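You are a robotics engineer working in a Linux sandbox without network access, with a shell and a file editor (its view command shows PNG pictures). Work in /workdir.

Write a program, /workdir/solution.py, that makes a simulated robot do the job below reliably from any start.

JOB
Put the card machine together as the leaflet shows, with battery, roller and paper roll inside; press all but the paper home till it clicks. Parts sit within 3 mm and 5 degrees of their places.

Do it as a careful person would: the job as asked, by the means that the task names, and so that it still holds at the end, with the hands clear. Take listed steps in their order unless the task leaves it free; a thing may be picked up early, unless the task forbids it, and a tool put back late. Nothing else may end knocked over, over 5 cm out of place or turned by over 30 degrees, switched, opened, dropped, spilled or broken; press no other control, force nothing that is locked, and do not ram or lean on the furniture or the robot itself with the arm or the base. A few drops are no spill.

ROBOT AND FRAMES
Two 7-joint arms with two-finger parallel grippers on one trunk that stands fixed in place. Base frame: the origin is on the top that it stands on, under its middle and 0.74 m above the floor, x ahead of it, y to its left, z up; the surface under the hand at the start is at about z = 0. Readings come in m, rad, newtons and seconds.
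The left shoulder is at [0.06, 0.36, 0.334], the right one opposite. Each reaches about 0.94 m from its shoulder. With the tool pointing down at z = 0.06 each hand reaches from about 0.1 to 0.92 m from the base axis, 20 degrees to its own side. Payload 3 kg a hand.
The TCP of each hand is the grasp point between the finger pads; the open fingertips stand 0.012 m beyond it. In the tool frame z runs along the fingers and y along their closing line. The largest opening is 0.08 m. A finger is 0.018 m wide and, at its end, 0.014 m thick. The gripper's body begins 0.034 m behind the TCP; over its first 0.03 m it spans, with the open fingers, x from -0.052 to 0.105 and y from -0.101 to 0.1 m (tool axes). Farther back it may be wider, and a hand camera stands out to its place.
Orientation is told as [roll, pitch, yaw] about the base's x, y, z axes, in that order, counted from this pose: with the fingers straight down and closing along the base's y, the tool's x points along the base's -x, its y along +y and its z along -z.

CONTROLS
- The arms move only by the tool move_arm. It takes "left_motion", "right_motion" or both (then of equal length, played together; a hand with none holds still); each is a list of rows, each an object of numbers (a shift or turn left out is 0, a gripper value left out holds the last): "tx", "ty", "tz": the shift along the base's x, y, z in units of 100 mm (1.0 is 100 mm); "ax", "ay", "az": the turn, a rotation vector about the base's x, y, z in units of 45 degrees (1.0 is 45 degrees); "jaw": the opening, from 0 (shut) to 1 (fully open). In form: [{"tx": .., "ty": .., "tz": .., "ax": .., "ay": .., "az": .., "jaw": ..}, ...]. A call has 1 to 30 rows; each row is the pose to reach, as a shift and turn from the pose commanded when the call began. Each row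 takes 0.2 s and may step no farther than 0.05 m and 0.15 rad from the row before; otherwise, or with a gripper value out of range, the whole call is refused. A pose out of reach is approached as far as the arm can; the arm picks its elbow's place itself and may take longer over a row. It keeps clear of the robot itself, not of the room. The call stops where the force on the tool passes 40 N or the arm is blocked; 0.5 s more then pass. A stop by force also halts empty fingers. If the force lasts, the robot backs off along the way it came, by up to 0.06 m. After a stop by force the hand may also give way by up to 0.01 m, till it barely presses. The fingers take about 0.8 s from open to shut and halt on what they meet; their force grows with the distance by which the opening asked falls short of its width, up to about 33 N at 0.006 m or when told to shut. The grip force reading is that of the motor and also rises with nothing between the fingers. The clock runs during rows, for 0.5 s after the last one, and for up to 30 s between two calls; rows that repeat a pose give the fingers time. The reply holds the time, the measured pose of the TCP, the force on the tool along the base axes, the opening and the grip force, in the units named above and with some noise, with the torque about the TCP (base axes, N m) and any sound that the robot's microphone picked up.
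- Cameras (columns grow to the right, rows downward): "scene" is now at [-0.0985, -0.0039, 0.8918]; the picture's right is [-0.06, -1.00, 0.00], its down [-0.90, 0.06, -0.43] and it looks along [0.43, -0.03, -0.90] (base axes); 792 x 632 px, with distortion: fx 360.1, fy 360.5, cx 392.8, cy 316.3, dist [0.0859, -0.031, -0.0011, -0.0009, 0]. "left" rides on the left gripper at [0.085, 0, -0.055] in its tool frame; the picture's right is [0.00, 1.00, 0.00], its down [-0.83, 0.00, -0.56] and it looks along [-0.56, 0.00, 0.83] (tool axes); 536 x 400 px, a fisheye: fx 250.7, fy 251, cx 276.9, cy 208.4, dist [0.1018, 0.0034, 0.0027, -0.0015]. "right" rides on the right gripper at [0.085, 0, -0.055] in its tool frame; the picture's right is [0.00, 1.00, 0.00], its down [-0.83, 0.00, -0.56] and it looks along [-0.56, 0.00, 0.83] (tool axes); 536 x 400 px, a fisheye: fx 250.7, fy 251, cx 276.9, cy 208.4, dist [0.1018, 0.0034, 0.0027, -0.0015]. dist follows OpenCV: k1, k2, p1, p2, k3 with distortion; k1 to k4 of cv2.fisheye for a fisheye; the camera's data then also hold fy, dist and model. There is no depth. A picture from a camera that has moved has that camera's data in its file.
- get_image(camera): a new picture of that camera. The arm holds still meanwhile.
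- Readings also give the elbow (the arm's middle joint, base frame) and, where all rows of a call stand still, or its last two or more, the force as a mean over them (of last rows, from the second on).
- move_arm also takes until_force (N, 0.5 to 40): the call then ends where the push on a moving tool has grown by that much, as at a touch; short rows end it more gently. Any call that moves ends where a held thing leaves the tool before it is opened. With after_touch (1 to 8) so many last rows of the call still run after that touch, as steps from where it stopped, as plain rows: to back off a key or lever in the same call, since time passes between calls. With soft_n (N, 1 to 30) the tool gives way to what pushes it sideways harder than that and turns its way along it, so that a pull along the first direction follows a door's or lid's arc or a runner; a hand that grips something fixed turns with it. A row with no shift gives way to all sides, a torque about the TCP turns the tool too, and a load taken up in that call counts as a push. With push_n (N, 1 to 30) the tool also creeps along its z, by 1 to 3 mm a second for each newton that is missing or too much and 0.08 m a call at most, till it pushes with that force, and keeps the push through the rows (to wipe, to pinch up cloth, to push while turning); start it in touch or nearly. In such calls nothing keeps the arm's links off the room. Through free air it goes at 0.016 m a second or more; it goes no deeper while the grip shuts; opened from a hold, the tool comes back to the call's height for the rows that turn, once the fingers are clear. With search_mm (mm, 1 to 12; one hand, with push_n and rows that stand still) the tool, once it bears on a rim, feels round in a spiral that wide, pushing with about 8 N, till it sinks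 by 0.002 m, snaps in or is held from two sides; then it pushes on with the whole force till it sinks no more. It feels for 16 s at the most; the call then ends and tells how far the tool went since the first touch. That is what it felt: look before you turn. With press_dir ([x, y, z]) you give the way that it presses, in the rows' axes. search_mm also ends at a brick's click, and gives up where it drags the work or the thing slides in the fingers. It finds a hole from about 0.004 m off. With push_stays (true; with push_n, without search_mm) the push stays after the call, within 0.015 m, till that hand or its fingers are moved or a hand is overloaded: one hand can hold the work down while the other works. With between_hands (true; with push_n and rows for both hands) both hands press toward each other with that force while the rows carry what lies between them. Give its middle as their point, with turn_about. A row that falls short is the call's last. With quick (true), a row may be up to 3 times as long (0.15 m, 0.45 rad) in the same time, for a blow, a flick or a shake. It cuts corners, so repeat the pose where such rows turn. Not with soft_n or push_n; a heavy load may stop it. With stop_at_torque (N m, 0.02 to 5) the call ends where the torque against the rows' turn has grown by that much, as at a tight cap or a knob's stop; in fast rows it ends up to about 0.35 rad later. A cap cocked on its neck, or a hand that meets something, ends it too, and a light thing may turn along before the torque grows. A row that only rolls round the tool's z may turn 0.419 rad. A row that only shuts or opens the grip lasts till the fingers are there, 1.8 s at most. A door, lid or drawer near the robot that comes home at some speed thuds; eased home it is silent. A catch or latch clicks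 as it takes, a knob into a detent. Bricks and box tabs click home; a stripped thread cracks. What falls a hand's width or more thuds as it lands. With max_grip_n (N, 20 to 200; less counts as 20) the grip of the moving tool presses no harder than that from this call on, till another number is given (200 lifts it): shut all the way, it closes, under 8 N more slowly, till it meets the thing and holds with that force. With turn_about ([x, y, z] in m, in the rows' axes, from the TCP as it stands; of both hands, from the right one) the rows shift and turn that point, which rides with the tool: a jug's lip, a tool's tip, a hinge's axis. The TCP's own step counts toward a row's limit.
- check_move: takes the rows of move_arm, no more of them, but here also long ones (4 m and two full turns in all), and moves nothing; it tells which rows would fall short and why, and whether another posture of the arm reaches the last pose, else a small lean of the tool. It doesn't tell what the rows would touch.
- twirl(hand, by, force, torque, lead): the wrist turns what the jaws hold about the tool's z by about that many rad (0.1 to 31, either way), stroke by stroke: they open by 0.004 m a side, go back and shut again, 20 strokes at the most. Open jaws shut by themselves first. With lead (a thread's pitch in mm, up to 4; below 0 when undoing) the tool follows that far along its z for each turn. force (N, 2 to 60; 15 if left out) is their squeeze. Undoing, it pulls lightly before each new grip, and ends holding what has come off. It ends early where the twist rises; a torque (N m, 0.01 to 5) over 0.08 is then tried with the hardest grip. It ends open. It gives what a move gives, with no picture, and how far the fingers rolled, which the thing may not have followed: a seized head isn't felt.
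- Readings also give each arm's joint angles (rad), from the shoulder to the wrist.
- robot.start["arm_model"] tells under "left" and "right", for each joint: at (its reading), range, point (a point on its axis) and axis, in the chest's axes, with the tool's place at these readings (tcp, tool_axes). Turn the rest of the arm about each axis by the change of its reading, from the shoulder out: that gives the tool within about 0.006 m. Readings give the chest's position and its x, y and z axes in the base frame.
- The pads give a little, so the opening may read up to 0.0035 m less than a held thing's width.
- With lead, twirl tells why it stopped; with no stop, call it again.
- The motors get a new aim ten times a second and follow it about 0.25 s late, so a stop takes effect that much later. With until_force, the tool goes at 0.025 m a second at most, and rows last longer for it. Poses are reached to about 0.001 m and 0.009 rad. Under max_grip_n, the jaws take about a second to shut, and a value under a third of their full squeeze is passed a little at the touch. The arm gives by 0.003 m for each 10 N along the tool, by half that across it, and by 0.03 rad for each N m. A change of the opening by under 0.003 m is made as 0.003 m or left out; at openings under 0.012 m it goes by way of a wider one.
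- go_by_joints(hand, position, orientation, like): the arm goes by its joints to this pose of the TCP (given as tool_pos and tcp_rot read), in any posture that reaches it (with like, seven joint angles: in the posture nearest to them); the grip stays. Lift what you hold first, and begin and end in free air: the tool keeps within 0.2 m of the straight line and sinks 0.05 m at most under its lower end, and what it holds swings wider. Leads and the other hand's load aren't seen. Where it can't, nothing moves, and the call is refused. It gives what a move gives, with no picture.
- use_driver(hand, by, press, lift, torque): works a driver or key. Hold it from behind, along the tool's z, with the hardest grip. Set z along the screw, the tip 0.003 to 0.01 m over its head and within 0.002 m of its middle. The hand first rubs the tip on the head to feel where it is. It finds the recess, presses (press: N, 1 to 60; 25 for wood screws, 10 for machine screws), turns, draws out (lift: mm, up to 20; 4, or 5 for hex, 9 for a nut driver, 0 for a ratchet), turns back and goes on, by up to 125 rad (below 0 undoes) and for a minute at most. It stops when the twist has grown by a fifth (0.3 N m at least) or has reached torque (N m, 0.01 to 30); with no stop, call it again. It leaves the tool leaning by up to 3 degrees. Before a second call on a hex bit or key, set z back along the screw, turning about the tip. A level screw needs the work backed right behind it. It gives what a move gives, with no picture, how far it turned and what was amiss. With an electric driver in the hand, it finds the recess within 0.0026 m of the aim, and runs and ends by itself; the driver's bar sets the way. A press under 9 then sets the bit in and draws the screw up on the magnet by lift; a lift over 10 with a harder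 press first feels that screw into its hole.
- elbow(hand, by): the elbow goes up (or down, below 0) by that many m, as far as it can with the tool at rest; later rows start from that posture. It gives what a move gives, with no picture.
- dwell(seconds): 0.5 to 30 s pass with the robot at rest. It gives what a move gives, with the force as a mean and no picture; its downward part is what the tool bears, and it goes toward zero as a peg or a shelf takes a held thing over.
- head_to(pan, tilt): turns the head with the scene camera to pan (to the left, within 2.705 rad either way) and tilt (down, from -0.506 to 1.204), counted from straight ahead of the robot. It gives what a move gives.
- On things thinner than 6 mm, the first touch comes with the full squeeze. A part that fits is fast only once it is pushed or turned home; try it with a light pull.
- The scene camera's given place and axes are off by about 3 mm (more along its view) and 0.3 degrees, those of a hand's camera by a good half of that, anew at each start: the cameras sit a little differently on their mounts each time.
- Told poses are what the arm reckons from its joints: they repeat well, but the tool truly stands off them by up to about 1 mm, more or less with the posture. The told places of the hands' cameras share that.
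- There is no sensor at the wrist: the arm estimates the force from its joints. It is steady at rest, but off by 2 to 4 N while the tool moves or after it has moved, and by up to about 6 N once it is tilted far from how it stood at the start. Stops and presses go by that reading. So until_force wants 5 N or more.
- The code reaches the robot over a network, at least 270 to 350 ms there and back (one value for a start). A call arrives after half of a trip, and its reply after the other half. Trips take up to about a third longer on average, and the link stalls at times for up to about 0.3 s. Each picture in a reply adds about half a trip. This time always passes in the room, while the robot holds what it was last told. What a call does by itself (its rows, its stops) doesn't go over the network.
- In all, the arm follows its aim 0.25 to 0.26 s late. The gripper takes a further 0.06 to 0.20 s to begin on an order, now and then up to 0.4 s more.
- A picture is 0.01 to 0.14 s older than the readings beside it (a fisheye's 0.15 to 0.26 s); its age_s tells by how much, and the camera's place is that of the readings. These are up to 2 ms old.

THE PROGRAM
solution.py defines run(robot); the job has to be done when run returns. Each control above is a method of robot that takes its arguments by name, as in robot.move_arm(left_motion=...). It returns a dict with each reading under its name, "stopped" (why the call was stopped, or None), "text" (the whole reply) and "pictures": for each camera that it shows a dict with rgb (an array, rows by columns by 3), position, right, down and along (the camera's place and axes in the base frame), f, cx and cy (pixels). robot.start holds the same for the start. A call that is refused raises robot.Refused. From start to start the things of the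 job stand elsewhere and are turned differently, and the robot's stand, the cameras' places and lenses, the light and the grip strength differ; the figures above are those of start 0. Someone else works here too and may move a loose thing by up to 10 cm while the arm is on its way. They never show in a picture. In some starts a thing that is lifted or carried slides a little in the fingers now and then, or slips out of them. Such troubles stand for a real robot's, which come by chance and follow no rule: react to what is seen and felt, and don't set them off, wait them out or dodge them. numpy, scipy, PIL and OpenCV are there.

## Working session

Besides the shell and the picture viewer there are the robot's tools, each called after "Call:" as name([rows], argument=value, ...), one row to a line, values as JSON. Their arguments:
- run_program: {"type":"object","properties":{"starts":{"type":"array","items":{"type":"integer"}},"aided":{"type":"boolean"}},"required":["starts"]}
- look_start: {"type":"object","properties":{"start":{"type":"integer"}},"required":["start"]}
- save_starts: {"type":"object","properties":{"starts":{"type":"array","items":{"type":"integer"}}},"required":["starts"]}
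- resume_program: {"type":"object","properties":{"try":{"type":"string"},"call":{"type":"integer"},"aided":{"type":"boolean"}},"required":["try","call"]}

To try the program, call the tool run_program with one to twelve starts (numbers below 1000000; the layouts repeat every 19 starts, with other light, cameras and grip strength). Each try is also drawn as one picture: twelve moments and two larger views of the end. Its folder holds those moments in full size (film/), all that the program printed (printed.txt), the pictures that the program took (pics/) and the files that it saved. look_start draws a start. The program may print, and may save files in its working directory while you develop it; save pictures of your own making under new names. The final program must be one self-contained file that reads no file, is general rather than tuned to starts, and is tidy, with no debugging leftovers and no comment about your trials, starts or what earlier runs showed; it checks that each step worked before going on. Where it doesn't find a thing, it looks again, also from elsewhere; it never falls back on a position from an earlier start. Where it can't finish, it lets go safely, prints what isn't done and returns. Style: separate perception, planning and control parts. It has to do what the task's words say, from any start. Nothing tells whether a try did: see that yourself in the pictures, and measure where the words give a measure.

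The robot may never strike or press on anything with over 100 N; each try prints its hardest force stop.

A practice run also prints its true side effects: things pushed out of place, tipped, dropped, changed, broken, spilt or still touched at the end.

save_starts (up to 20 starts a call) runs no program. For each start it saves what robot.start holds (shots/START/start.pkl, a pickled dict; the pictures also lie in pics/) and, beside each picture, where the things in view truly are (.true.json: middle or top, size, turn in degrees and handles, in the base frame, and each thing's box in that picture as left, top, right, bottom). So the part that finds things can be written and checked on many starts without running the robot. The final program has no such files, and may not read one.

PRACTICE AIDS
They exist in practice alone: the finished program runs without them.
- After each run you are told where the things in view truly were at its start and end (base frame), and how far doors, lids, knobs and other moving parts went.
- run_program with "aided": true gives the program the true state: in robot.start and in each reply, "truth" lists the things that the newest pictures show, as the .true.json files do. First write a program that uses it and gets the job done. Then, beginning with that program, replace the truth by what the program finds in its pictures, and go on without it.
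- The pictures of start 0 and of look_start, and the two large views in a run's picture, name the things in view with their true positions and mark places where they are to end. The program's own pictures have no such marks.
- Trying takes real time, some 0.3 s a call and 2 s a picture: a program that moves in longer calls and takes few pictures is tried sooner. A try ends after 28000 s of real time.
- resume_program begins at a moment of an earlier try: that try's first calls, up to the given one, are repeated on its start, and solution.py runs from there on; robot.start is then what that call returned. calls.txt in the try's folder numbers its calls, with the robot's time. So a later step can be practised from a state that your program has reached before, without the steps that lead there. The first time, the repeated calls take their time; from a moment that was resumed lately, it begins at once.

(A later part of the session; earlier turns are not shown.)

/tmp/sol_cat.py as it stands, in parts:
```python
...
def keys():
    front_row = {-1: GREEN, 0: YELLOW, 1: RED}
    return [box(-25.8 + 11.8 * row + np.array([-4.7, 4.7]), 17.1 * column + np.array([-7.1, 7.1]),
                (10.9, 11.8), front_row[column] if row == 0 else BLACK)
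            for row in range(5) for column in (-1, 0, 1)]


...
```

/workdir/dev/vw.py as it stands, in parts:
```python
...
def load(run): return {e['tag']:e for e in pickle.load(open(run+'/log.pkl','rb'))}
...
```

```bash
cd /workdir && cat src/b_view.py
```

```text
# ============================================================================
# Perception
# ============================================================================

# For each colour the mean and spread of lightness, redness and blueness, relative to the table.
TONES = {
    TABLE: ((-0.12, 0.000, -0.001), (0.20, 0.006, 0.009)),
    WHITE: ((-0.08, -0.008, 0.034), (0.27, 0.007, 0.013)),
    BLACK: ((-1.35, -0.004, 0.020), (0.33, 0.015, 0.030)),
    GREY: ((-0.58, -0.018, 0.058), (0.21, 0.008, 0.015)),
    BLUE: ((-0.80, -0.072, 0.235), (0.32, 0.024, 0.055)),
    YELLOW: ((-0.45, 0.055, -0.270), (0.30, 0.020, 0.065)),
    RED: ((-0.68, 0.300, -0.160), (0.27, 0.090, 0.075)),
    GREEN: ((-0.75, -0.160, 0.008), (0.35, 0.055, 0.028)),
    LIME: ((-0.30, -0.070, -0.220), (0.27, 0.020, 0.065)),
    STEEL: ((-0.15, -0.015, 0.050), (0.30, 0.008, 0.016)),
}
STRONG = 3.0        # the most that one pixel can count for or against a colour


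def told_pose(picture):
    axes = np.array([picture[name] for name in ("right", "down", "along")]).T
    return make_pose(picture["position"], Rotation.from_matrix(axes).as_matrix())


def grow(mask, pixels):
    return cv2.dilate(mask.astype(np.uint8), np.ones((2 * pixels + 1,) * 2, np.uint8)) > 0


class View:
    """One picture with its camera.  A scene is a list of (shape, pose)."""

    def __init__(self, picture, pose=None):
        self.rgb = picture["rgb"].astype(np.float32)
        self.height, self.width = self.rgb.shape[:2]
        self.focal = np.array([picture["f"], picture.get("fy", picture["f"])])
        self.centre = np.array([picture["cx"], picture["cy"]])
        self.dist = np.array(picture.get("dist", np.zeros(5)), float)
        self.fisheye = picture.get("model") == "fisheye"
        self.pose = told_pose(picture) if pose is None else pose
        self.eye = self.pose[:3, 3]

    def project(self, points):
        x, y, z = np.moveaxis((points - self.eye) @ self.pose[:3, :3], -1, 0)
        k = self.dist
        if self.fisheye:
            r = np.hypot(x, y) + 1e-12
            t = np.arctan2(r, z)
            scale = t * np.polyval([k[3], k[2], k[1], k[0], 1], np.minimum(t * t, 2.5)) / r
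            u, v = x * scale, y * scale
        else:
            x, y = x / np.maximum(z, 1e-3), y / np.maximum(z, 1e-3)
            rr = np.minimum(x * x + y * y, 2.5)
            scale = np.polyval([k[4], k[1], k[0], 1], rr)
            u = x * scale + 2 * k[2] * x * y + k[3] * (rr + 2 * x * x)
            v = y * scale + k[2] * (rr + 2 * y * y) + 2 * k[3] * x * y
        return np.stack([u, v], axis=-1) * self.focal + self.centre

    def rays(self, pixels):
        plane = ((np.reshape(pixels, (-1, 2)) - self.centre) / self.focal).astype(float)
        if self.fisheye:
            angles = np.linspace(0, 1.55, 600)
            radii = angles * np.polyval([*self.dist[3::-1], 1], angles ** 2)
            t = np.interp(np.linalg.norm(plane, axis=1), radii, angles)[:, None]
            local = np.hstack([unit(plane) * np.sin(t), np.cos(t)])
        else:
            straight = cv2.undistortPoints(plane[:, None], np.eye(3), self.dist)[:, 0]
            local = unit(np.column_stack([straight, np.ones(len(straight))]))
        return local @ self.pose[:3, :3].T

    def on_plane(self, pixels, point, normal=Z):
        """Where the rays of these pixels meet a plane."""
        rays = self.rays(pixels)
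        return self.eye + rays * (((point - self.eye) @ normal) / (rays @ normal + 1e-12))[:, None]

    def shows(self, pixels, margin=3):
        """Whether pixels lie in the picture, and off a fisheye's dark corners."""
        inside = ((pixels >= margin) & (pixels < np.array([self.width, self.height]) - margin)).all(axis=-1)
        if self.fisheye:
            inside &= np.linalg.norm((pixels - self.centre) / self.focal, axis=-1) < 1.12
        return inside

    def cast(self, pixels, scene):
        """For each pixel the depth and colour of the nearest solid, and its thing's index (-1: none)."""
        rays = self.rays(pixels)
        depth = np.full(len(rays), np.inf)
        colour = np.full(len(rays), TABLE)
        owner = np.full(len(rays), -1)
        for index, (shape, pose) in enumerate(scene):
            origin, local = transform(inverse(pose), self.eye), rays @ pose[:3, :3]
            for solid in shape:
                reach = solid.hit(origin, local)
                nearer = reach < depth
                depth[nearer], colour[nearer], owner[nearer] = reach[nearer], solid.colour, index
        return depth, colour, owner

    def grid(self, step):
        return np.stack(np.meshgrid(np.arange(0, self.width, step), np.arange(0, self.height, step)), axis=-1)

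    def on_bench(self, pixels):
        """Whether these pixels look at the part of the table where things can lie."""
        x, y, _ = self.on_plane(pixels, np.zeros(3)).T
        inside = (self.rays(pixels)[:, 2] < 0) & (x > -0.04) & (x < 0.70) & (np.abs(y) < 0.64)
        return inside.reshape(pixels.shape[:-1]) & self.shows(pixels, 0)

    @cached_property
    def balanced(self):
        """The picture in units of the table's colour, which evens out light and camera."""
        pixels = self.grid(4)
        seen = cv2.blur(self.rgb, (3, 3))[::4, ::4]
        red, green, blue = np.moveaxis(seen, -1, 0)
        beige = (green > 70) & (red > 0.93 * green) & (red < 1.35 * green)
        beige &= (blue > 0.55 * green) & (blue < 0.95 * green)
        if (beige & self.on_bench(pixels)).sum() > 200:
            beige &= self.on_bench(pixels)
        if not beige.any():
            return self.rgb / 170
        table = seen[beige]
        warmth = table[:, 2] / table[:, 1]
        table = table[warmth <= np.percentile(warmth, 25) + 0.04]
        table = table[table[:, 1] >= np.median(table[:, 1])]
        return self.rgb / np.median(table, axis=0).astype(np.float32)

    @cached_property
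    def tones(self):
        """Lightness, redness and blueness of each pixel."""
        red, green, blue = np.moveaxis(cv2.GaussianBlur(self.balanced, (0, 0), 0.7), -1, 0)
        total = red + green + blue + 0.3
        return np.stack([np.log(total / 3.3), (red - green) / total, (blue - (red + green) / 2) / total], -1)

    @cached_property
    def likeness(self):
        """How well each pixel suits each colour, as a logarithm; one layer a colour."""
        layers = [-4 * np.log1p((((self.tones - mean) / spread) ** 2).sum(axis=-1) / 5)
                  for mean, spread in TONES.values()]
        return np.array(layers, np.float32)

    @cached_property
    def membership(self):
        return np.exp(0.7 * (self.likeness - self.likeness.max(axis=0)))

    def pixel_size(self, point):
        return np.linalg.norm(point - self.eye, axis=-1) / self.focal[0]


@dataclass
class Match:
    pose: np.ndarray
    score: float            # evidence summed over the shape, as an area
    quality: float          # the same, as a share of what its visible side could give


class Finder:
    """Coarse search: slides drawings of a shape over what the known things leave unexplained."""

    def __init__(self, view, hiding, ground, step):
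        self.view, self.step = view, step
        self.pixels = view.grid(step)
        self.likeness = view.likeness[:, ::step, ::step]
        self.background = self.likeness[TABLE].copy()
        self.open = view.shows(self.pixels, 0)
        for thing in hiding:
            self.open &= ~grow(self.paint(*thing) != TABLE, 1)
        for thing in ground:
            self.explain(*thing)

    def window(self, shape, pose, margin):
        """Grid corner and pixels of a rectangle round the shape."""
        cells = self.view.project(transform(pose, np.vstack([solid.corners for solid in shape]))) / self.step
        limit = np.array(self.open.shape[::-1])
        margin += np.ptp(cells, axis=0).max() / 12
        low = np.clip(cells.min(axis=0) - margin, -40, limit).astype(int)
        high = np.clip(cells.max(axis=0) + margin + 1, low + 1, limit + 40).astype(int)
        return low, self.step * np.stack(np.meshgrid(*map(np.arange, low, high)), axis=-1)

    def draw(self, shape, pose):
        corner, pixels = self.window(shape, pose, 4)
        return corner, self.view.cast(pixels, [(shape, pose)])[1].reshape(pixels.shape[:2])

    def paint(self, shape, pose):
        corner, colours = self.draw(shape, pose)
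        return cut(colours.astype(np.uint8), -corner, self.open.shape)

    def explain(self, shape, pose):
        """Count this thing as background from now on."""
        colours = self.paint(shape, pose)
        for colour in np.unique(colours):
            near = grow(colours == colour, 2)
            self.background[near] = np.maximum(self.background, self.likeness[colour])[near]

    def evidence(self, colour):
        return np.clip(self.likeness[colour] - self.background, -STRONG, STRONG) / STRONG * self.open

    def spots(self, colour, height, least_area, count=4):
        """Places on the bench where patches of this colour lie, the largest first."""
        mask = (self.evidence(colour) > 0.3) & self.view.on_bench(self.pixels)
        _, _, stats, middles = cv2.connectedComponentsWithStats(mask.astype(np.uint8))
        if len(stats) < 2:
            return []
        places = self.view.on_plane(middles[1:] * self.step, height * Z)
        areas = stats[1:, cv2.CC_STAT_AREA] * (self.step * self.view.pixel_size(places)) ** 2
        return [places[i] for i in np.argsort(-areas)[:count] if areas[i] > least_area]

    def best(self, shape, poses, reach, normal=Z):
        """The best match among the poses, each free to slide by reach in a plane."""
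        evidence = {solid.colour: self.evidence(solid.colour) for solid in shape}
        spill = np.maximum(evidence[shape[0].colour], 0)
        best = None
        for pose in poses:
            middle = pose[:3, 3]
            cell = self.step * self.view.pixel_size(middle)
            slide = int(reach / cell) + 1
            corner, colours = self.draw(shape, pose)
            inside = colours != TABLE
            size = np.array(colours.shape) + 2 * slide

            def total(layer, mask):
                return cv2.matchTemplate(cut(layer.astype(np.float32), corner - slide, size),
                                         mask.astype(np.float32), cv2.TM_CCORR)

            score = sum(total(layer, colours == colour) for colour, layer in evidence.items())
            score -= total(spill, grow(inside, 3) & ~grow(inside, 1))
            _, top, _, at = cv2.minMaxLoc(score)
            if best is None or top * cell ** 2 > best.score:
                offset = np.array(at) - slide
                visible = (cut(self.open.astype(np.uint8), corner + offset, inside.shape) * inside).sum()
                place = self.view.on_plane(self.view.project(middle) + offset * self.step, middle, normal)[0]
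                best = Match(make_pose(place, pose[:3, :3]), top * cell ** 2,
                             top / max(visible, 0.4 * inside.sum(), 1))
        return best


def cut(layer, corner, size):
    """A rectangle of a layer, zero where it lies outside."""
    shift = np.array([[1, 0, -corner[0]], [0, 1, -corner[1]]], float)
    return cv2.warpAffine(layer, shift, (int(size[1]), int(size[0])), flags=cv2.INTER_NEAREST)


@dataclass
class Outline:
    """Points on the visible colour borders of a shape."""
    points: np.ndarray
    normals: np.ndarray     # in the picture, pointing outward
    inner: np.ndarray       # colour inside
    outer: np.ndarray       # colour outside, or -1 where the background shows


def trace(view, shape, pose, scene):
    """The outline of a shape as this view should see it among the things of the scene."""
    points, normals, inner = [], [], []
    for solid in (solid for solid in shape if solid.traced):
        corners = transform(pose, solid.corners)
        sight = unit(corners - view.eye)
        ahead = unit(sight.mean(axis=0))
        across = unit(np.cross(view.pose[:3, 1], ahead))
        flat = sight @ np.array([across, np.cross(ahead, across)]).T / np.maximum(sight @ ahead, 0.02)[:, None]
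        ring = cv2.convexHull((1000 * flat).astype(np.float32), returnPoints=False)[:, 0]
        ring = corners[np.append(ring, ring[0])]
        sides = np.diff(ring, axis=0)
        run = np.append(0, np.cumsum(np.linalg.norm(sides, axis=1)))
        spacing = view.pixel_size(ring.mean(axis=0)) * (3 if view.fisheye else 1.5)
        marks = np.arange(spacing / 2, run[-1], spacing)
        index = np.searchsorted(run, marks) - 1
        along = unit(sides[index])
        on_ring = ring[index] + along * (marks - run[index])[:, None]
        tangent = unit(view.project(on_ring + 1e-4 * along) - view.project(on_ring))
        points.append(on_ring)
        normals.append(tangent[:, ::-1] * [1, -1])
        inner.append(np.full(len(marks), solid.colour))
    points, normals, inner = map(np.concatenate, (points, normals, inner))
    pixels = view.project(points)
    probes = np.stack([pixels - 1.5 * normals, pixels + 0.7 * normals, pixels + 2.5 * normals])
    depth, colour, owner = (values.reshape(3, -1) for values in view.cast(probes, [(shape, pose)] + scene))
    clear = depth[1:].min(axis=0) > np.linalg.norm(points - view.eye, axis=1) - 0.002 - 5 * view.pixel_size(points)
    keep = view.shows(pixels, 5) & clear & (owner[0] == 0) & (colour[0] == inner) & (colour[1:] != inner).all(axis=0)
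    return Outline(points[keep], normals[keep], inner[keep], np.where(owner[2] == 0, colour[2], -1)[keep])


def find_borders(view, outline, reach):
    """For each outline point, how many pixels outward its border lies, and how surely."""
    side = 5                                    # half pixels from a border to its two colours
    offsets = np.arange(-2 * reach - side, 2 * reach + side + 1) / 2
    lines = view.project(outline.points)[:, None] + offsets[:, None] * outline.normals[:, None]
    sideways = outline.normals[:, None, ::-1] * [1, -1]
    profile = sum(cv2.remap(view.balanced, (lines + k * sideways).astype(np.float32), None, cv2.INTER_CUBIC,
                            borderMode=cv2.BORDER_REPLICATE) for k in (-1.2, 0, 1.2)) / 3
    grey = profile.mean(axis=-1, keepdims=True)
    profile = cv2.GaussianBlur(grey + 2.5 * (profile - grey), (9, 1), 1.4)
    slope = np.linalg.norm(np.gradient(profile, axis=1), axis=-1)
    before, here, after = (slope[:, side + k:len(offsets) - side + k] for k in (-1, 0, 1))

    columns, rows = np.moveaxis(np.clip(lines.round(), 0, [view.width - 1, view.height - 1]).astype(int), -1, 0)
    own = view.membership[outline.inner[:, None], rows, columns]
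    other = np.where(outline.outer[:, None] >= 0, view.membership[outline.outer[:, None], rows, columns], 1 - own)
    fitting = (own[:, :-2 * side] + 0.03) * (other[:, 2 * side:] + 0.1)
    score = fitting * here / (here + 0.03) * ((here >= before) & (here > after))
    best = (score * np.exp(-0.5 * (offsets[side:-side] / reach) ** 2)).argmax(axis=1)
    before, here, after, score = (values[np.arange(len(best)), best] for values in (before, here, after, score))
    vertex = 0.25 * (after - before) / np.maximum(2 * here - before - after, 1e-6)
    return offsets[side + best] + np.clip(vertex, -0.25, 0.25), score


def nudged(pose, frame, twist):
    """The pose after a small shift and turn that are given in a frame."""
    return frame @ make_pose(twist[:3], twist[3:]) @ inverse(frame) @ pose


def fit(view, shape, pose, scene, frame, freedom, reaches=(8, 4, 2, 2)):
    """Refine a pose on the borders in a view.

    freedom is how far it may be off along and about the axes of frame.
    Gives the pose and the share of its outline that the picture bears out.
    """
    twist, support = np.zeros(6), 0.0
    stiffness = np.diag(1 / np.array(freedom) ** 2)
    for reach in reaches:
        outline = trace(view, shape, nudged(pose, frame, twist), scene)
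        if len(outline.points) < 12:
            return pose, 0.0
        offset, sureness = find_borders(view, outline, reach)
        pixels = view.project(outline.points)
        moved = [view.project(transform(nudged(np.eye(4), frame, 1e-5 * e), outline.points)) for e in np.eye(6)]
        jacobian = ((np.array(moved) - pixels) * outline.normals).sum(axis=-1).T / 1e-5
        step = np.zeros(6)
        for tolerance in np.geomspace(reach, max(0.6, reach / 6), 8):
            weight = sureness / (1 + ((offset - jacobian @ step) / tolerance) ** 2) ** 2
            weighted = jacobian.T * weight
            step = np.linalg.solve(weighted @ jacobian + stiffness, weighted @ offset - stiffness @ twist)
        twist += step
        support = np.mean((np.abs(offset - jacobian @ step) < 1.0) & (sureness > 0.04))
    return nudged(pose, frame, twist), support
```

```bash
cd /workdir && cat dev/common.py dev/t_scene.py dev/vw.py dev/xlib.py; cat solution.py | head -150
```

```text
import sys,pickle,json,glob,cv2,numpy as np
sys.path.insert(0,'/workdir/dev')
import vw
def load_src(files=None):
    import types
    m=types.ModuleType('sol'); sys.modules['sol']=m
    src=''.join(open(f).read() for f in sorted(glob.glob('/workdir/src/[a-e]_*.py')))
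    open('/tmp/sol_cat.py','w').write(src)
    exec(compile(src,'/tmp/sol_cat.py','exec'),m.__dict__); return m
S=load_src()
NAMES={'card machine battery':S.BATTERY,'card machine keypad':S.KEYPAD,'card machine screen':S.SCREEN,'printer roller':S.ROLLER,'thermal paper roll':S.PAPER,'printer cover':S.COVER,'privacy shield':S.SHIELD}
def tpose(t):
    a=np.radians(t['yaw']+90); p=S.make_pose(t['centre'],a*S.Z)
    if t['name']=='leaflet': p=p@S.make_pose([-.0965,0,-t['centre'][2]])
    if t['name']=='card machine body': p[2,3]=0
    return p
def tshape(t): return {'leaflet':S.LEAFLET,'card machine body':S.MACHINE}.get(t['name']) or NAMES[t['name']].shape
def start(s):
    return pickle.load(open(f'/workdir/shots/{s}/start.pkl','rb')),json.load(open(f'/workdir/shots/{s}/pics/000_scene.true.json'))['things']
def wire(img,proj,things,k=1,col=(255,0,255)):
    for shape,pose in things:
        for s in shape:
            c=S.transform(pose,s.corners)
            if len(c)<20: c=np.concatenate([(c[:,None]*a+c[None]*(1-a)).reshape(-1,3) for a in (0,.17,.33,.5)])
            uv=proj(c); h=cv2.convexHull(((uv+.5)*k*16-8).astype(np.int32))
            cv2.polylines(img,[h],True,col,1,cv2.LINE_AA,4)
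    return img
from common import *
import time
from sol import *
def turned(places,yaws): return [make_pose(p,a*Z) for p in places for a in yaws]
def yaw(p): return np.degrees(np.arctan2(p[1,0],p[0,0]))
for s in range(19):
    t0=time.time()
    st,T=start(s); v=View(st['pictures']['scene']); TT={t['name']:tpose(t) for t in T}
    f=Finder(v,[(STAND,np.eye(4)),(LEAFLET_ROOM,TT['leaflet'])],[],1)
    m=f.best(MACHINE,turned([p*[1,1,0] for p in f.spots(GREEN,0.02,3e-4,2)],np.radians(np.arange(0,360,10))),0.02)
    p,sup=fit(v,MACHINE,m.pose,[],m.pose,[.01,.01,1e-4,1e-3,1e-3,.1],(4,2,2))
    out=f'{s} M q{m.quality:.2f} s{sup:.2f} {(p[:2,3]*1000).round()} {yaw(p):.1f}'
    f.explain(MACHINE,p)
    r=f.best(REST,turned([q*[1,1,0] for q in f.spots(GREY,0.003,2e-3,2)],[0]),0.03); f.explain(REST,r.pose)
    out+=f' R{r.quality:.2f} {((r.pose-p)[:2,3]*1000).round()}'
    for part in (COVER,KEYPAD,SCREEN,BATTERY,SHIELD,PAPER,ROLLER):
        sp=f.spots(part.shape[0].colour,part.size[2]/2,5e-5)
        m=f.best(part.shape,turned(sp,np.radians(np.arange(0,180 if part.round else 360,15))),0.03)
        tp=[TT[k] for k in TT if NAMES.get(k) is part][0]
        if m is None: out+=' | NONE'; continue
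        p,sup=fit(v,part.shape,m.pose,[(STAND,np.eye(4))],m.pose,[.01,.01,1e-4,1e-3,1e-3,.15],(2,2))
        f.explain(part.shape,p)
        per=180 if part.round else 360
        out+=f' | {part.name.split()[-1][:3]} q{m.quality:.2f} s{sup:.2f} {distance(p,tp)*1000:.0f} {(yaw(p)-yaw(tp)+per/2)%per-per/2:.0f}'
    print(out,f'{time.time()-t0:.1f}s')
import pickle,cv2,numpy as np,sys
def load(run): return {e['tag']:e for e in pickle.load(open(run+'/log.pkl','rb'))}
def sheet(ims,cols,out,scale=1,rot=False,labels=None):
    L=[]
    for i,im in enumerate(ims):
        if rot: im=im[::-1,::-1]
        im=cv2.resize(np.ascontiguousarray(im),None,fx=scale,fy=scale,interpolation=cv2.INTER_CUBIC)
        if labels: cv2.putText(im,str(labels[i]),(4,14),0,0.5,(255,0,255),1)
        L.append(im)
    H=max(i.shape[0] for i in L);W=max(i.shape[1] for i in L)
    L=[np.pad(i,((0,H-i.shape[0]),(0,W-i.shape[1]),(0,0))) for i in L]
    while len(L)%cols: L.append(np.zeros_like(L[0]))
    cv2.imwrite(out,np.vstack([np.hstack(L[i:i+cols]) for i in range(0,len(L),cols)])[...,::-1])
def project(pic,P):
    P=np.asarray(P,float)-pic['position']
    x,y,z=P@pic['right'],P@pic['down'],P@pic['along']
    k=pic['dist']
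    if pic['model']=='fisheye':
        r=np.hypot(x,y)+1e-12; t=np.arctan2(r,z); t2=t*t
        s=t*(1+t2*(k[0]+t2*(k[1]+t2*(k[2]+t2*k[3]))))/r
        u,v=x*s,y*s
    else:
        x,y=x/z,y/z; r2=x*x+y*y; s=1+r2*(k[0]+r2*(k[1]+r2*k[4]))
        u=x*s+2*k[2]*x*y+k[3]*(r2+2*x*x); v=y*s+k[2]*(r2+2*y*y)+2*k[3]*x*y
    return np.stack([pic['f']*u+pic['cx'],pic['fy']*v+pic['cy']],-1)
def rect(pic,o,ex,ey,xr,yr,res=0.0002,grid=0.01,gamma=1.0):
    xs=np.arange(xr[0],xr[1],res); ys=np.arange(yr[1],yr[0],-res)
    P=np.array(o)+xs[None,:,None]*np.array(ex)+ys[:,None,None]*np.array(ey)
    uv=project(pic,P).astype(np.float32)
    im=cv2.remap(pic['rgb'],uv[...,0],uv[...,1],cv2.INTER_CUBIC)
    im=(255*(im/255.)**gamma).astype(np.uint8)
    if grid:
        for gx in np.arange(np.ceil(xr[0]/grid),xr[1]/grid)*grid:
            c=int(round((gx-xr[0])/res)); cv2.putText(im,'%d'%round(gx*1000),(c-8,10),0,0.35,(255,0,255),1)
            for gy in np.arange(np.ceil(yr[0]/grid),yr[1]/grid)*grid:
                r=int(round((yr[1]-gy)/res))
                cv2.circle(im,(c,r),1,(255,0,0),-1)
                cv2.putText(im,'%d'%round(gy*1000),(0,r+4),0,0.35,(255,0,255),1)
    return im
from scipy.spatial.transform import Rotation as Rot
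from xlib import rpy2R
def adj(e,m):
    p=dict(e['pic']); R=rpy2R(e['state'][e['cam']+'_tcp_rot'])
    dR=Rot.from_rotvec(R@m[3:6]).as_matrix()
    p['position']=p['position']+R@m[:3]
    for k in('right','down','along'): p[k]=dR@p[k]
    return p
import numpy as np, pickle, cv2
from scipy.spatial.transform import Rotation as Rot
R0=np.diag([-1.,1.,-1.])
CAM=np.array([0.085,0,-0.055])
def rpy2R(r): return Rot.from_euler('xyz',r).as_matrix()@R0
def R2rpy(R): return Rot.from_matrix(R@R0).as_euler('xyz')
def toolR(yaw,pitch=0.,roll=0.): return rpy2R([roll,pitch,yaw])
class X:
    def __init__(s,robot):
        s.r=robot; s.last=robot.start; s.log=[]; s.truth={}
        s.note(robot.start)
    def note(s,rep):
        s.last=rep if 'left_tool_pos' in rep else s.last
        tr=rep.get('truth')
        if tr:
            for t in (tr['things'] if isinstance(tr,dict) else tr): s.truth[t['name']]=t
        return rep
    def pose(s,h): return np.array(s.last[h+'_tool_pos']),rpy2R(s.last[h+'_tcp_rot'])
    def rows(s,h,p,R=None,jaw=None,step=0.045,rstep=0.14,hold=0):
        p0,Ra=s.pose(h); d=np.array(p)-p0
        rv=np.zeros(3) if R is None else Rot.from_matrix(R@Ra.T).as_rotvec()
        n=int(max(1,np.ceil(np.linalg.norm(d)/step),np.ceil(np.linalg.norm(rv)/rstep)))
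        rows=[]
        for i in list(range(1,n+1))+[n]*hold:
            a=i/n; r=dict(zip(('tx','ty','tz','ax','ay','az'),[float(v) for v in (*(d*a*10),*(rv*a*4/np.pi))]))
            if jaw is not None: r['jaw']=jaw
            rows.append(r)
        return rows
    def go(s,h,p,R=None,jaw=None,step=0.045,hold=0,**kw):
        for k in range(4):
            rows=s.rows(h,p,R,jaw,step,hold=hold)
            rep=s.note(s.r.move_arm(**{h+'_motion':rows[:30]},**kw))
            if rep['stopped']: print('stopped',rep['stopped']); break
            if len(rows)<=30: break
        return rep
    def pic(s,c,tag):
        rep=s.note(s.r.get_image(camera=c))
        p=rep['pictures'][c]
        s.log.append(dict(tag=tag,cam=c,pic=p,state={k:v for k,v in s.last.items() if k not in('pictures',)},truth=dict(s.truth)))
        return p
    def look(s,h,target,yaw,pitch,dist,tag,off=0.):
        R=toolR(yaw,pitch)
        a=0.597+off
        ax=R@np.array([-np.sin(a),0,np.cos(a)])
        p=np.array(target)-ax*dist-R@CAM
        s.go(h,p,R,hold=1); print(tag,'want',p.round(3),'got',s.last[h+'_tool_pos'],s.last[h+'_tcp_rot'],s.last[h+'_joint angles'])
        return s.pic(h,tag)
    def save(s): pickle.dump(s.log,open('log.pkl','wb'))
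import numpy as np, pickle, cv2
from scipy.spatial.transform import Rotation as Rot
R0=np.diag([-1.,1.,-1.])
CAM=np.array([0.085,0,-0.055])
def rpy2R(r): return Rot.from_euler('xyz',r).as_matrix()@R0
def R2rpy(R): return Rot.from_matrix(R@R0).as_euler('xyz')
def toolR(yaw,pitch=0.,roll=0.): return rpy2R([roll,pitch,yaw])
class X:
    def __init__(s,robot):
        s.r=robot; s.last=robot.start; s.log=[]; s.truth={}
        s.note(robot.start)
    def note(s,rep):
        s.last=rep if 'left_tool_pos' in rep else s.last
        tr=rep.get('truth')
        if tr:
            for t in (tr['things'] if isinstance(tr,dict) else tr): s.truth[t['name']]=t
        return rep
    def pose(s,h): return np.array(s.last[h+'_tool_pos']),rpy2R(s.last[h+'_tcp_rot'])
    def rows(s,h,p,R=None,jaw=None,step=0.045,rstep=0.14,hold=0):
        p0,Ra=s.pose(h); d=np.array(p)-p0
        rv=np.zeros(3) if R is None else Rot.from_matrix(R@Ra.T).as_rotvec()
        n=int(max(1,np.ceil(np.linalg.norm(d)/step),np.ceil(np.linalg.norm(rv)/rstep)))
        rows=[]
        for i in list(range(1,n+1))+[n]*hold:
            a=i/n; r=dict(zip(('tx','ty','tz','ax','ay','az'),[float(v) for v in (*(d*a*10),*(rv*a*4/np.pi))]))
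            if jaw is not None: r['jaw']=jaw
            rows.append(r)
        return rows
    def go(s,h,p,R=None,jaw=None,step=0.045,hold=0,**kw):
        for k in range(4):
            rows=s.rows(h,p,R,jaw,step,hold=hold)
            rep=s.note(s.r.move_arm(**{h+'_motion':rows[:30]},**kw))
            if rep['stopped']: print('stopped',rep['stopped']); break
            if len(rows)<=30: break
        return rep
    def pic(s,c,tag):
        rep=s.note(s.r.get_image(camera=c))
        p=rep['pictures'][c]
        s.log.append(dict(tag=tag,cam=c,pic=p,state={k:v for k,v in s.last.items() if k not in('pictures',)},truth=dict(s.truth)))
        return p
    def look(s,h,target,yaw,pitch,dist,tag,off=0.):
        R=toolR(yaw,pitch)
        a=0.597+off
        ax=R@np.array([-np.sin(a),0,np.cos(a)])
        p=np.array(target)-ax*dist-R@CAM
        s.go(h,p,R,hold=1); print(tag,'want',p.round(3),'got',s.last[h+'_tool_pos'],s.last[h+'_tcp_rot'],s.last[h+'_joint angles'])
        return s.pic(h,tag)
    def save(s): pickle.dump(s.log,open('log.pkl','wb'))
import time
STD=('stopped','text','t','truth','pictures','chest position','chest axes','head pan, tilt')
def brief(tag,rep,h):
    print(tag,rep['t'],rep[h+'_tool_pos'],rep[h+'_tcp_rot'],'F',rep[h+'_contact_force'],'gap',rep[h+'_finger_gap'],rep['stopped'],{k:v for k,v in rep.items() if k not in STD and not k.startswith(('left_','right_')) and 'allow' not in k})
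def run(robot):
    x=X(robot); r=np.radians
    park=dict(left=[0.26,0.70,0.35],right=[0.26,-0.70,0.35])
    brief('park',x.go('left',park['left'],toolR(r(60))),'left'); x.go('right',park['right'],toolR(r(-60)))
    print(x.last['left_joint angles'],x.last['right_joint angles'])
    x.pic('scene','parked')
    h='right'
    x.go(h,[0.4,-0.3,0.2],toolR(0)); brief('a',x.go(h,[0.3,-0.05,0.1],toolR(0)),h)
    def mv(tag,rows,**k): brief(tag,x.note(robot.move_arm(**{h+'_motion':rows},**k)),h)
    for i in range(3): mv('zero',[{}]*2)
    for i in range(4): mv('+.3x',[dict(tx=0.003)]*2)
    for i in range(4): mv('-.3x',[dict(tx=-0.003)]*2)
    for i in range(3): mv('+1y',[dict(ty=0.01)]*2)
    for i in range(3): mv('-1y',[dict(ty=-0.01)]*2)
    for i in range(4): mv('-2z',[dict(tz=-0.02)]*2)
    for i in range(4): mv('-5z',[dict(tz=-0.05)]*2)
    for i in range(3): mv('+10z',[dict(tz=0.1)]*2)
    for i in range(3): mv('-10z',[dict(tz=-0.1)]*2)
    x.go(h,[0.42,-0.3,0.1],toolR(0),jaw=0);x.go(h,[0.42,-0.3,0.025],toolR(0))
    mv('touch',[dict(tz=-0.02*i) for i in range(1,12)],until_force=6)
    mv('zero',[{}]*2); mv('up',[dict(tz=0.1)]*2)
    mv('push',[{}]*4,push_n=10);mv('up',[dict(tz=0.1,jaw=1)]*5);mv('push',[{}]*4,push_n=10);mv('up',[dict(tz=0.4)]*2)
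    x.go(h,[0.42,-0.3,0.15],toolR(0))
    T=lambda n:np.array(x.truth[n]['centre'])
    x.look(h,T('thermal paper roll'),r(51),0.597,0.15,'papertop')
    x.go(h,[0.42,-0.3,0.2],toolR(0)); x.go(h,park[h],toolR(r(-60)))
    h='left'
    x.go(h,[0.45,0.3,0.25],toolR(0))
    t=time.time()
    for yaw in range(-180,180,45):
        p0,Ra=x.pose(h); rows=[]
        for p in ([0.3,0.05,0.15],[0.087,-0.019,0.09],[0.087,-0.019,0.016]):
            rv=Rot.from_matrix(toolR(r(yaw))@Ra.T).as_rotvec()
            rows.append(dict(zip(('tx','ty','tz','ax','ay','az'),[float(v) for v in (*((p-p0)*10),*(rv*4/np.pi))])))
        print(yaw,robot.check_move(left_motion=rows)['text'],time.time()-t)
    x.go(h,[0.4,-0.2,0.2],toolR(r(-11))); x.pic('scene','s'); x.go(h,T('printer cover')+[0,0,0.15]); x.pic('scene','s')
    c=T('printer cover'); yw=r(x.truth['printer cover']['yaw']-90)
    x.look(h,c,yw,0.5,0.16,'covertop')
    x.look(h,c,yw,-0.2,0.15,'cover0')
    x.look(h,c,yw-np.pi/2,-0.2,0.15,'cover1')
    x.go(h,c+[0,0,0.08],toolR(yw));x.go(h,c+[0,0,0.014],toolR(yw)); mv('grip',[dict(jaw=0)]); x.go(h,c+[0,0,0.15]); x.pic(h,'coverheld')
    x.go(h,[0.4,0.05,0.3],toolR(r(-90),-1.2))
    x.go('right',[0.42,-0.3,0.25],toolR(0)); x.go('right',[0.4,-0.08,0.27],toolR(r(90),-0.97)); x.pic('right','coverunder')
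    x.go('right',[0.42,-0.3,0.25],toolR(r(90),-0.97))
    x.go(h,[0.45,0.3,0.15],toolR(0)); x.go(h,[0.45,0.3,0.035],toolR(0)); mv('open',[dict(jaw=1)]); x.go(h,[0.45,0.3,0.15],toolR(0))
    for n in('screen','battery'):
        c=T('card machine '+n); yw=r((x.truth['card machine '+n]['yaw'])%180-90)
        x.go(h,c+[0,0,0.08],toolR(yw));x.go(h,[*c[:2],0.017],toolR(yw)); mv('grip',[dict(jaw=0)]); x.go(h,c+[0,0,0.15])
        x.go(h,[0.4,0.05,0.3],toolR(r(-90),-1.2)); x.go('right',[0.4,-0.07,0.27],toolR(r(90),-0.97)); x.pic('right',n+'under')
        x.go('right',[0.42,-0.3,0.25],toolR(r(90),-0.97))
        x.go(h,c+[0,0,0.12],toolR(yw));x.go(h,[*c[:2],0.018],toolR(yw)); mv('open',[dict(jaw=1)]); x.go(h,c+[0,0,0.1])
    x.save()
```

View /workdir/start0/pics/000_scene.png

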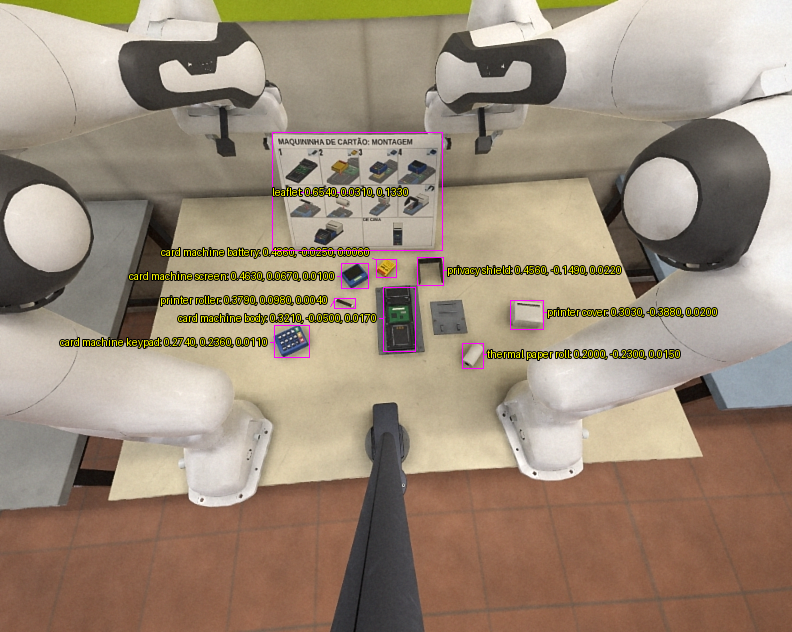

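```bash
cd /workdir/dev && python -c "
import vw,cv2
L=vw.load('../runs/005_start0')
cv2.imwrite('../v/parked.png',cv2.resize(L['parked']['pic']['rgb'][...,::-1],None,fx=1.6,fy=1.6))
print(L['parked']['pic'].keys())
print(L['parked']['state'])
"; ls ../runs/004_start0/pics | head -100; cat ../shots/3/pics/000_scene.true.json | head -80
```

```text
dict_keys(['position', 'right', 'down', 'along', 'f', 'cx', 'cy', 'fy', 'dist', 'model', 'age_s', 'rgb'])
{'stopped': None, 'text': "t: 8.3\nleft_tool_pos: [0.2614, 0.7001, 0.35]\nleft_tcp_rot: [-0.002, 0.0, 1.042]\nleft_contact_force: [-0.2, 1.1, -0.2]\nleft_ft_torque: [-0.27, -0.02, -0.07]\nleft_finger_gap: 0.08\nleft_finger_force: 0.0\nleft_joint angles: [-0.52, -0.543, -0.464, 2.503, -0.257, 1.145, 0.225]\nleft_elbow: [-0.045, 0.3422, 0.643]\nright_tool_pos: [0.2606, -0.6996, 0.35]\nright_tcp_rot: [0.0, -0.004, -1.051]\nright_contact_force: [1.2, -0.1, 0.2]\nright_ft_torque: [0.08, 0.39, -0.03]\nright_finger_gap: 0.08\nright_finger_force: 0.0\nright_joint angles: [-0.494, -0.555, -0.489, 2.506, -0.276, 1.147, 0.248]\nright_elbow: [-0.0499, -0.3451, 0.6411]\nright joints allow a turn about the tool's z of: [2.094, -4.538]\nchest position: [0.0002, 0.0, 0.3339]\nchest axes: [[1.0, 0.0, 0.0], [0.0, 1.0, 0.0], [0.0, 0.0, 1.0]]\nhead pan, tilt: [-0.065, 1.122]", 't': 8.3, 'left_tool_pos': [0.2614, 0.7001, 0.35], 'left_tcp_rot': [-0.002, 0.0, 1.042], 'left_contact_force': [-0.2, 1.1, -0.2], 'left_ft_torque': [-0.27, -0.02, -0.07], 'left_finger_gap': 0.08, 'left_finger_force': 0.0, 'left_joint angles': [-0.52, -0.543, -0.464, 2.503, -0.257, 1.145, 0.225], 'left_elbow': [-0.045, 0.3422, 0.643], 'right_tool_pos': [0.2606, -0.6996, 0.35], 'right_tcp_rot': [0.0, -0.004, -1.051], 'right_contact_force': [1.2, -0.1, 0.2], 'right_ft_torque':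 [0.08, 0.39, -0.03], 'right_finger_gap': 0.08, 'right_finger_force': 0.0, 'right_joint angles': [-0.494, -0.555, -0.489, 2.506, -0.276, 1.147, 0.248], 'right_elbow': [-0.0499, -0.3451, 0.6411], "right joints allow a turn about the tool's z of": [2.094, -4.538], 'chest position': [0.0002, 0.0, 0.3339], 'chest axes': [[1.0, 0.0, 0.0], [0.0, 1.0, 0.0], [0.0, 0.0, 1.0]], 'head pan, tilt': [-0.065, 1.122], 'truth': [{'name': 'thermal paper roll', 'centre': [0.2, -0.23, 0.015], 'size': [0.057, 0.03, 0.03], 'yaw': 141.0, 'tilt': 0, 'foot_top_z': [0.0, 0.03]}, {'name': 'card machine battery', 'centre': [0.486, -0.025, 0.006], 'size': [0.036, 0.05, 0.012], 'yaw': 48.0, 'tilt': 0, 'foot_top_z': [0.0, 0.012]}, {'name': 'card machine keypad', 'centre': [0.274, 0.236, 0.011], 'size': [0.06, 0.072, 0.022], 'yaw': 24.0, 'tilt': 0, 'foot_top_z': [0.0, 0.022]}, {'name': 'card machine screen', 'centre': [0.463, 0.067, 0.01], 'size': [0.06, 0.052, 0.02], 'yaw': -58.0, 'tilt': 0, 'foot_top_z': [0.0, 0.02]}, {'name': 'printer roller', 'centre': [0.379, 0.098, 0.004], 'size': [0.058, 0.009, 0.009], 'yaw': -117.0, 'tilt': 0, 'foot_top_z': [0.0, 0.009]}, {'name': 'printer cover', 'centre': [0.303, -0.388, 0.02], 'size': [0.071, 0.058, 0.04], 'yaw': 79.0, 'tilt': 0, 'foot_top_z': [0.0, 0.04]}, {'name': 'privacy shield', 'centre': [0.456, -0.149, 0.022], 'size': [0.067, 0.06, 0.044], 'yaw': -89.0, 'tilt': 0, 'foot_top_z': [0.0, 0.044]}]}
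000_left.json
000_left.png
000_right.json
000_right.png
000_scene.json
000_scene.png
004_scene.json
004_scene.png
009_left.json
009_left.png
012_left.json
012_left.png
015_left.json
015_left.png
017_left.json
017_left.png
022_left.json
022_left.png
024_left.json
024_left.png
027_left.json
027_left.png
029_left.json
029_left.png
032_left.json
032_left.png
034_left.json
034_left.png
038_left.json
038_left.png
042_scene.json
042_scene.png
047_right.json
047_right.png
050_right.json
050_right.png
053_right.json
053_right.png
055_right.json
055_right.png
060_right.json
060_right.png
062_right.json
062_right.png
065_right.json
065_right.png
067_right.json
067_right.png
070_right.json
070_right.png
072_right.json
072_right.png
076_right.json
076_right.png
080_scene.json
080_scene.png
085_right.json
085_right.png
088_right.json
088_right.png
091_right.json
091_right.png
093_right.json
093_right.png
098_right.json
098_right.png
100_right.json
100_right.png
102_right.json
102_right.png
105_right.json
105_right.png
107_right.json
107_right.png
109_right.json
109_right.png
113_right.json
113_right.png
116_scene.json
116_scene.png
120_left.json
120_left.png
124_left.json
124_left.png
126_left.json
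126_left.png
128_left.json
128_left.png
133_left.json
133_left.png
135_left.json
135_left.png
138_left.json
138_left.png
142_left.json
142_left.png
144_left.json
144_left.png
146_left.json
146_left.png
{"time_s": 0.0, "things": [{"name": "thermal paper roll", "centre": [0.249, -0.123, 0.017], "size": [0.057, 0.03, 0.03], "yaw": -15.0, "tilt": 8, "foot_top_z": [-0.002, 0.036], "box": [416, 321, 430, 346]}, {"name": "card machine battery", "centre": [0.16, -0.111, 0.006], "size": [0.036, 0.05, 0.012], "yaw": 12.0, "tilt": 0, "foot_top_z": [0.0, 0.012], "box": [411, 358, 435, 377]}, {"name": "card machine keypad", "centre": [0.179, 0.246, 0.011], "size": [0.06, 0.072, 0.022], "yaw": 8.0, "tilt": 0, "foot_top_z": [0.0, 0.022], "box": [264, 360, 298, 391]}, {"name": "card machine screen", "centre": [0.442, 0.108, 0.01], "size": [0.06, 0.052, 0.02], "yaw": -39.0, "tilt": 0, "foot_top_z": [0.0, 0.02], "box": [319, 267, 346, 294]}, {"name": "printer roller", "centre": [0.323, 0.079, 0.004], "size": [0.058, 0.009, 0.009], "yaw": -156.0, "tilt": 0, "foot_top_z": [0.0, 0.009], "box": [339, 309, 352, 327]}, {"name": "printer cover", "centre": [0.482, -0.242, 0.02], "size": [0.071, 0.058, 0.04], "yaw": -142.0, "tilt": 0, "foot_top_z": [0.0, 0.04], "box": [436, 240, 468, 272]}, {"name": "privacy shield", "centre": [0.28, -0.38, 0.022], "size": [0.067, 0.06, 0.044], "yaw": 96.0, "tilt": 0, "foot_top_z": [0.0, 0.044], "box": [499, 300, 536, 328]}, {"name": "leaflet", "centre": [0.655, -0.069, 0.133], "size": [0.42, 0.193, 0.265], "yaw": -86.0, "tilt": 0, "foot_top_z": [0.0, 0.265], "box": [301, 116, 463, 253]}, {"name": "card machine body", "centre": [0.321, -0.05, 0.017], "size": [0.072, 0.186, 0.021], "yaw": -90.0, "tilt": 0, "foot_top_z": [0.006, 0.027], "box": [376, 282, 410, 346]}]}
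```

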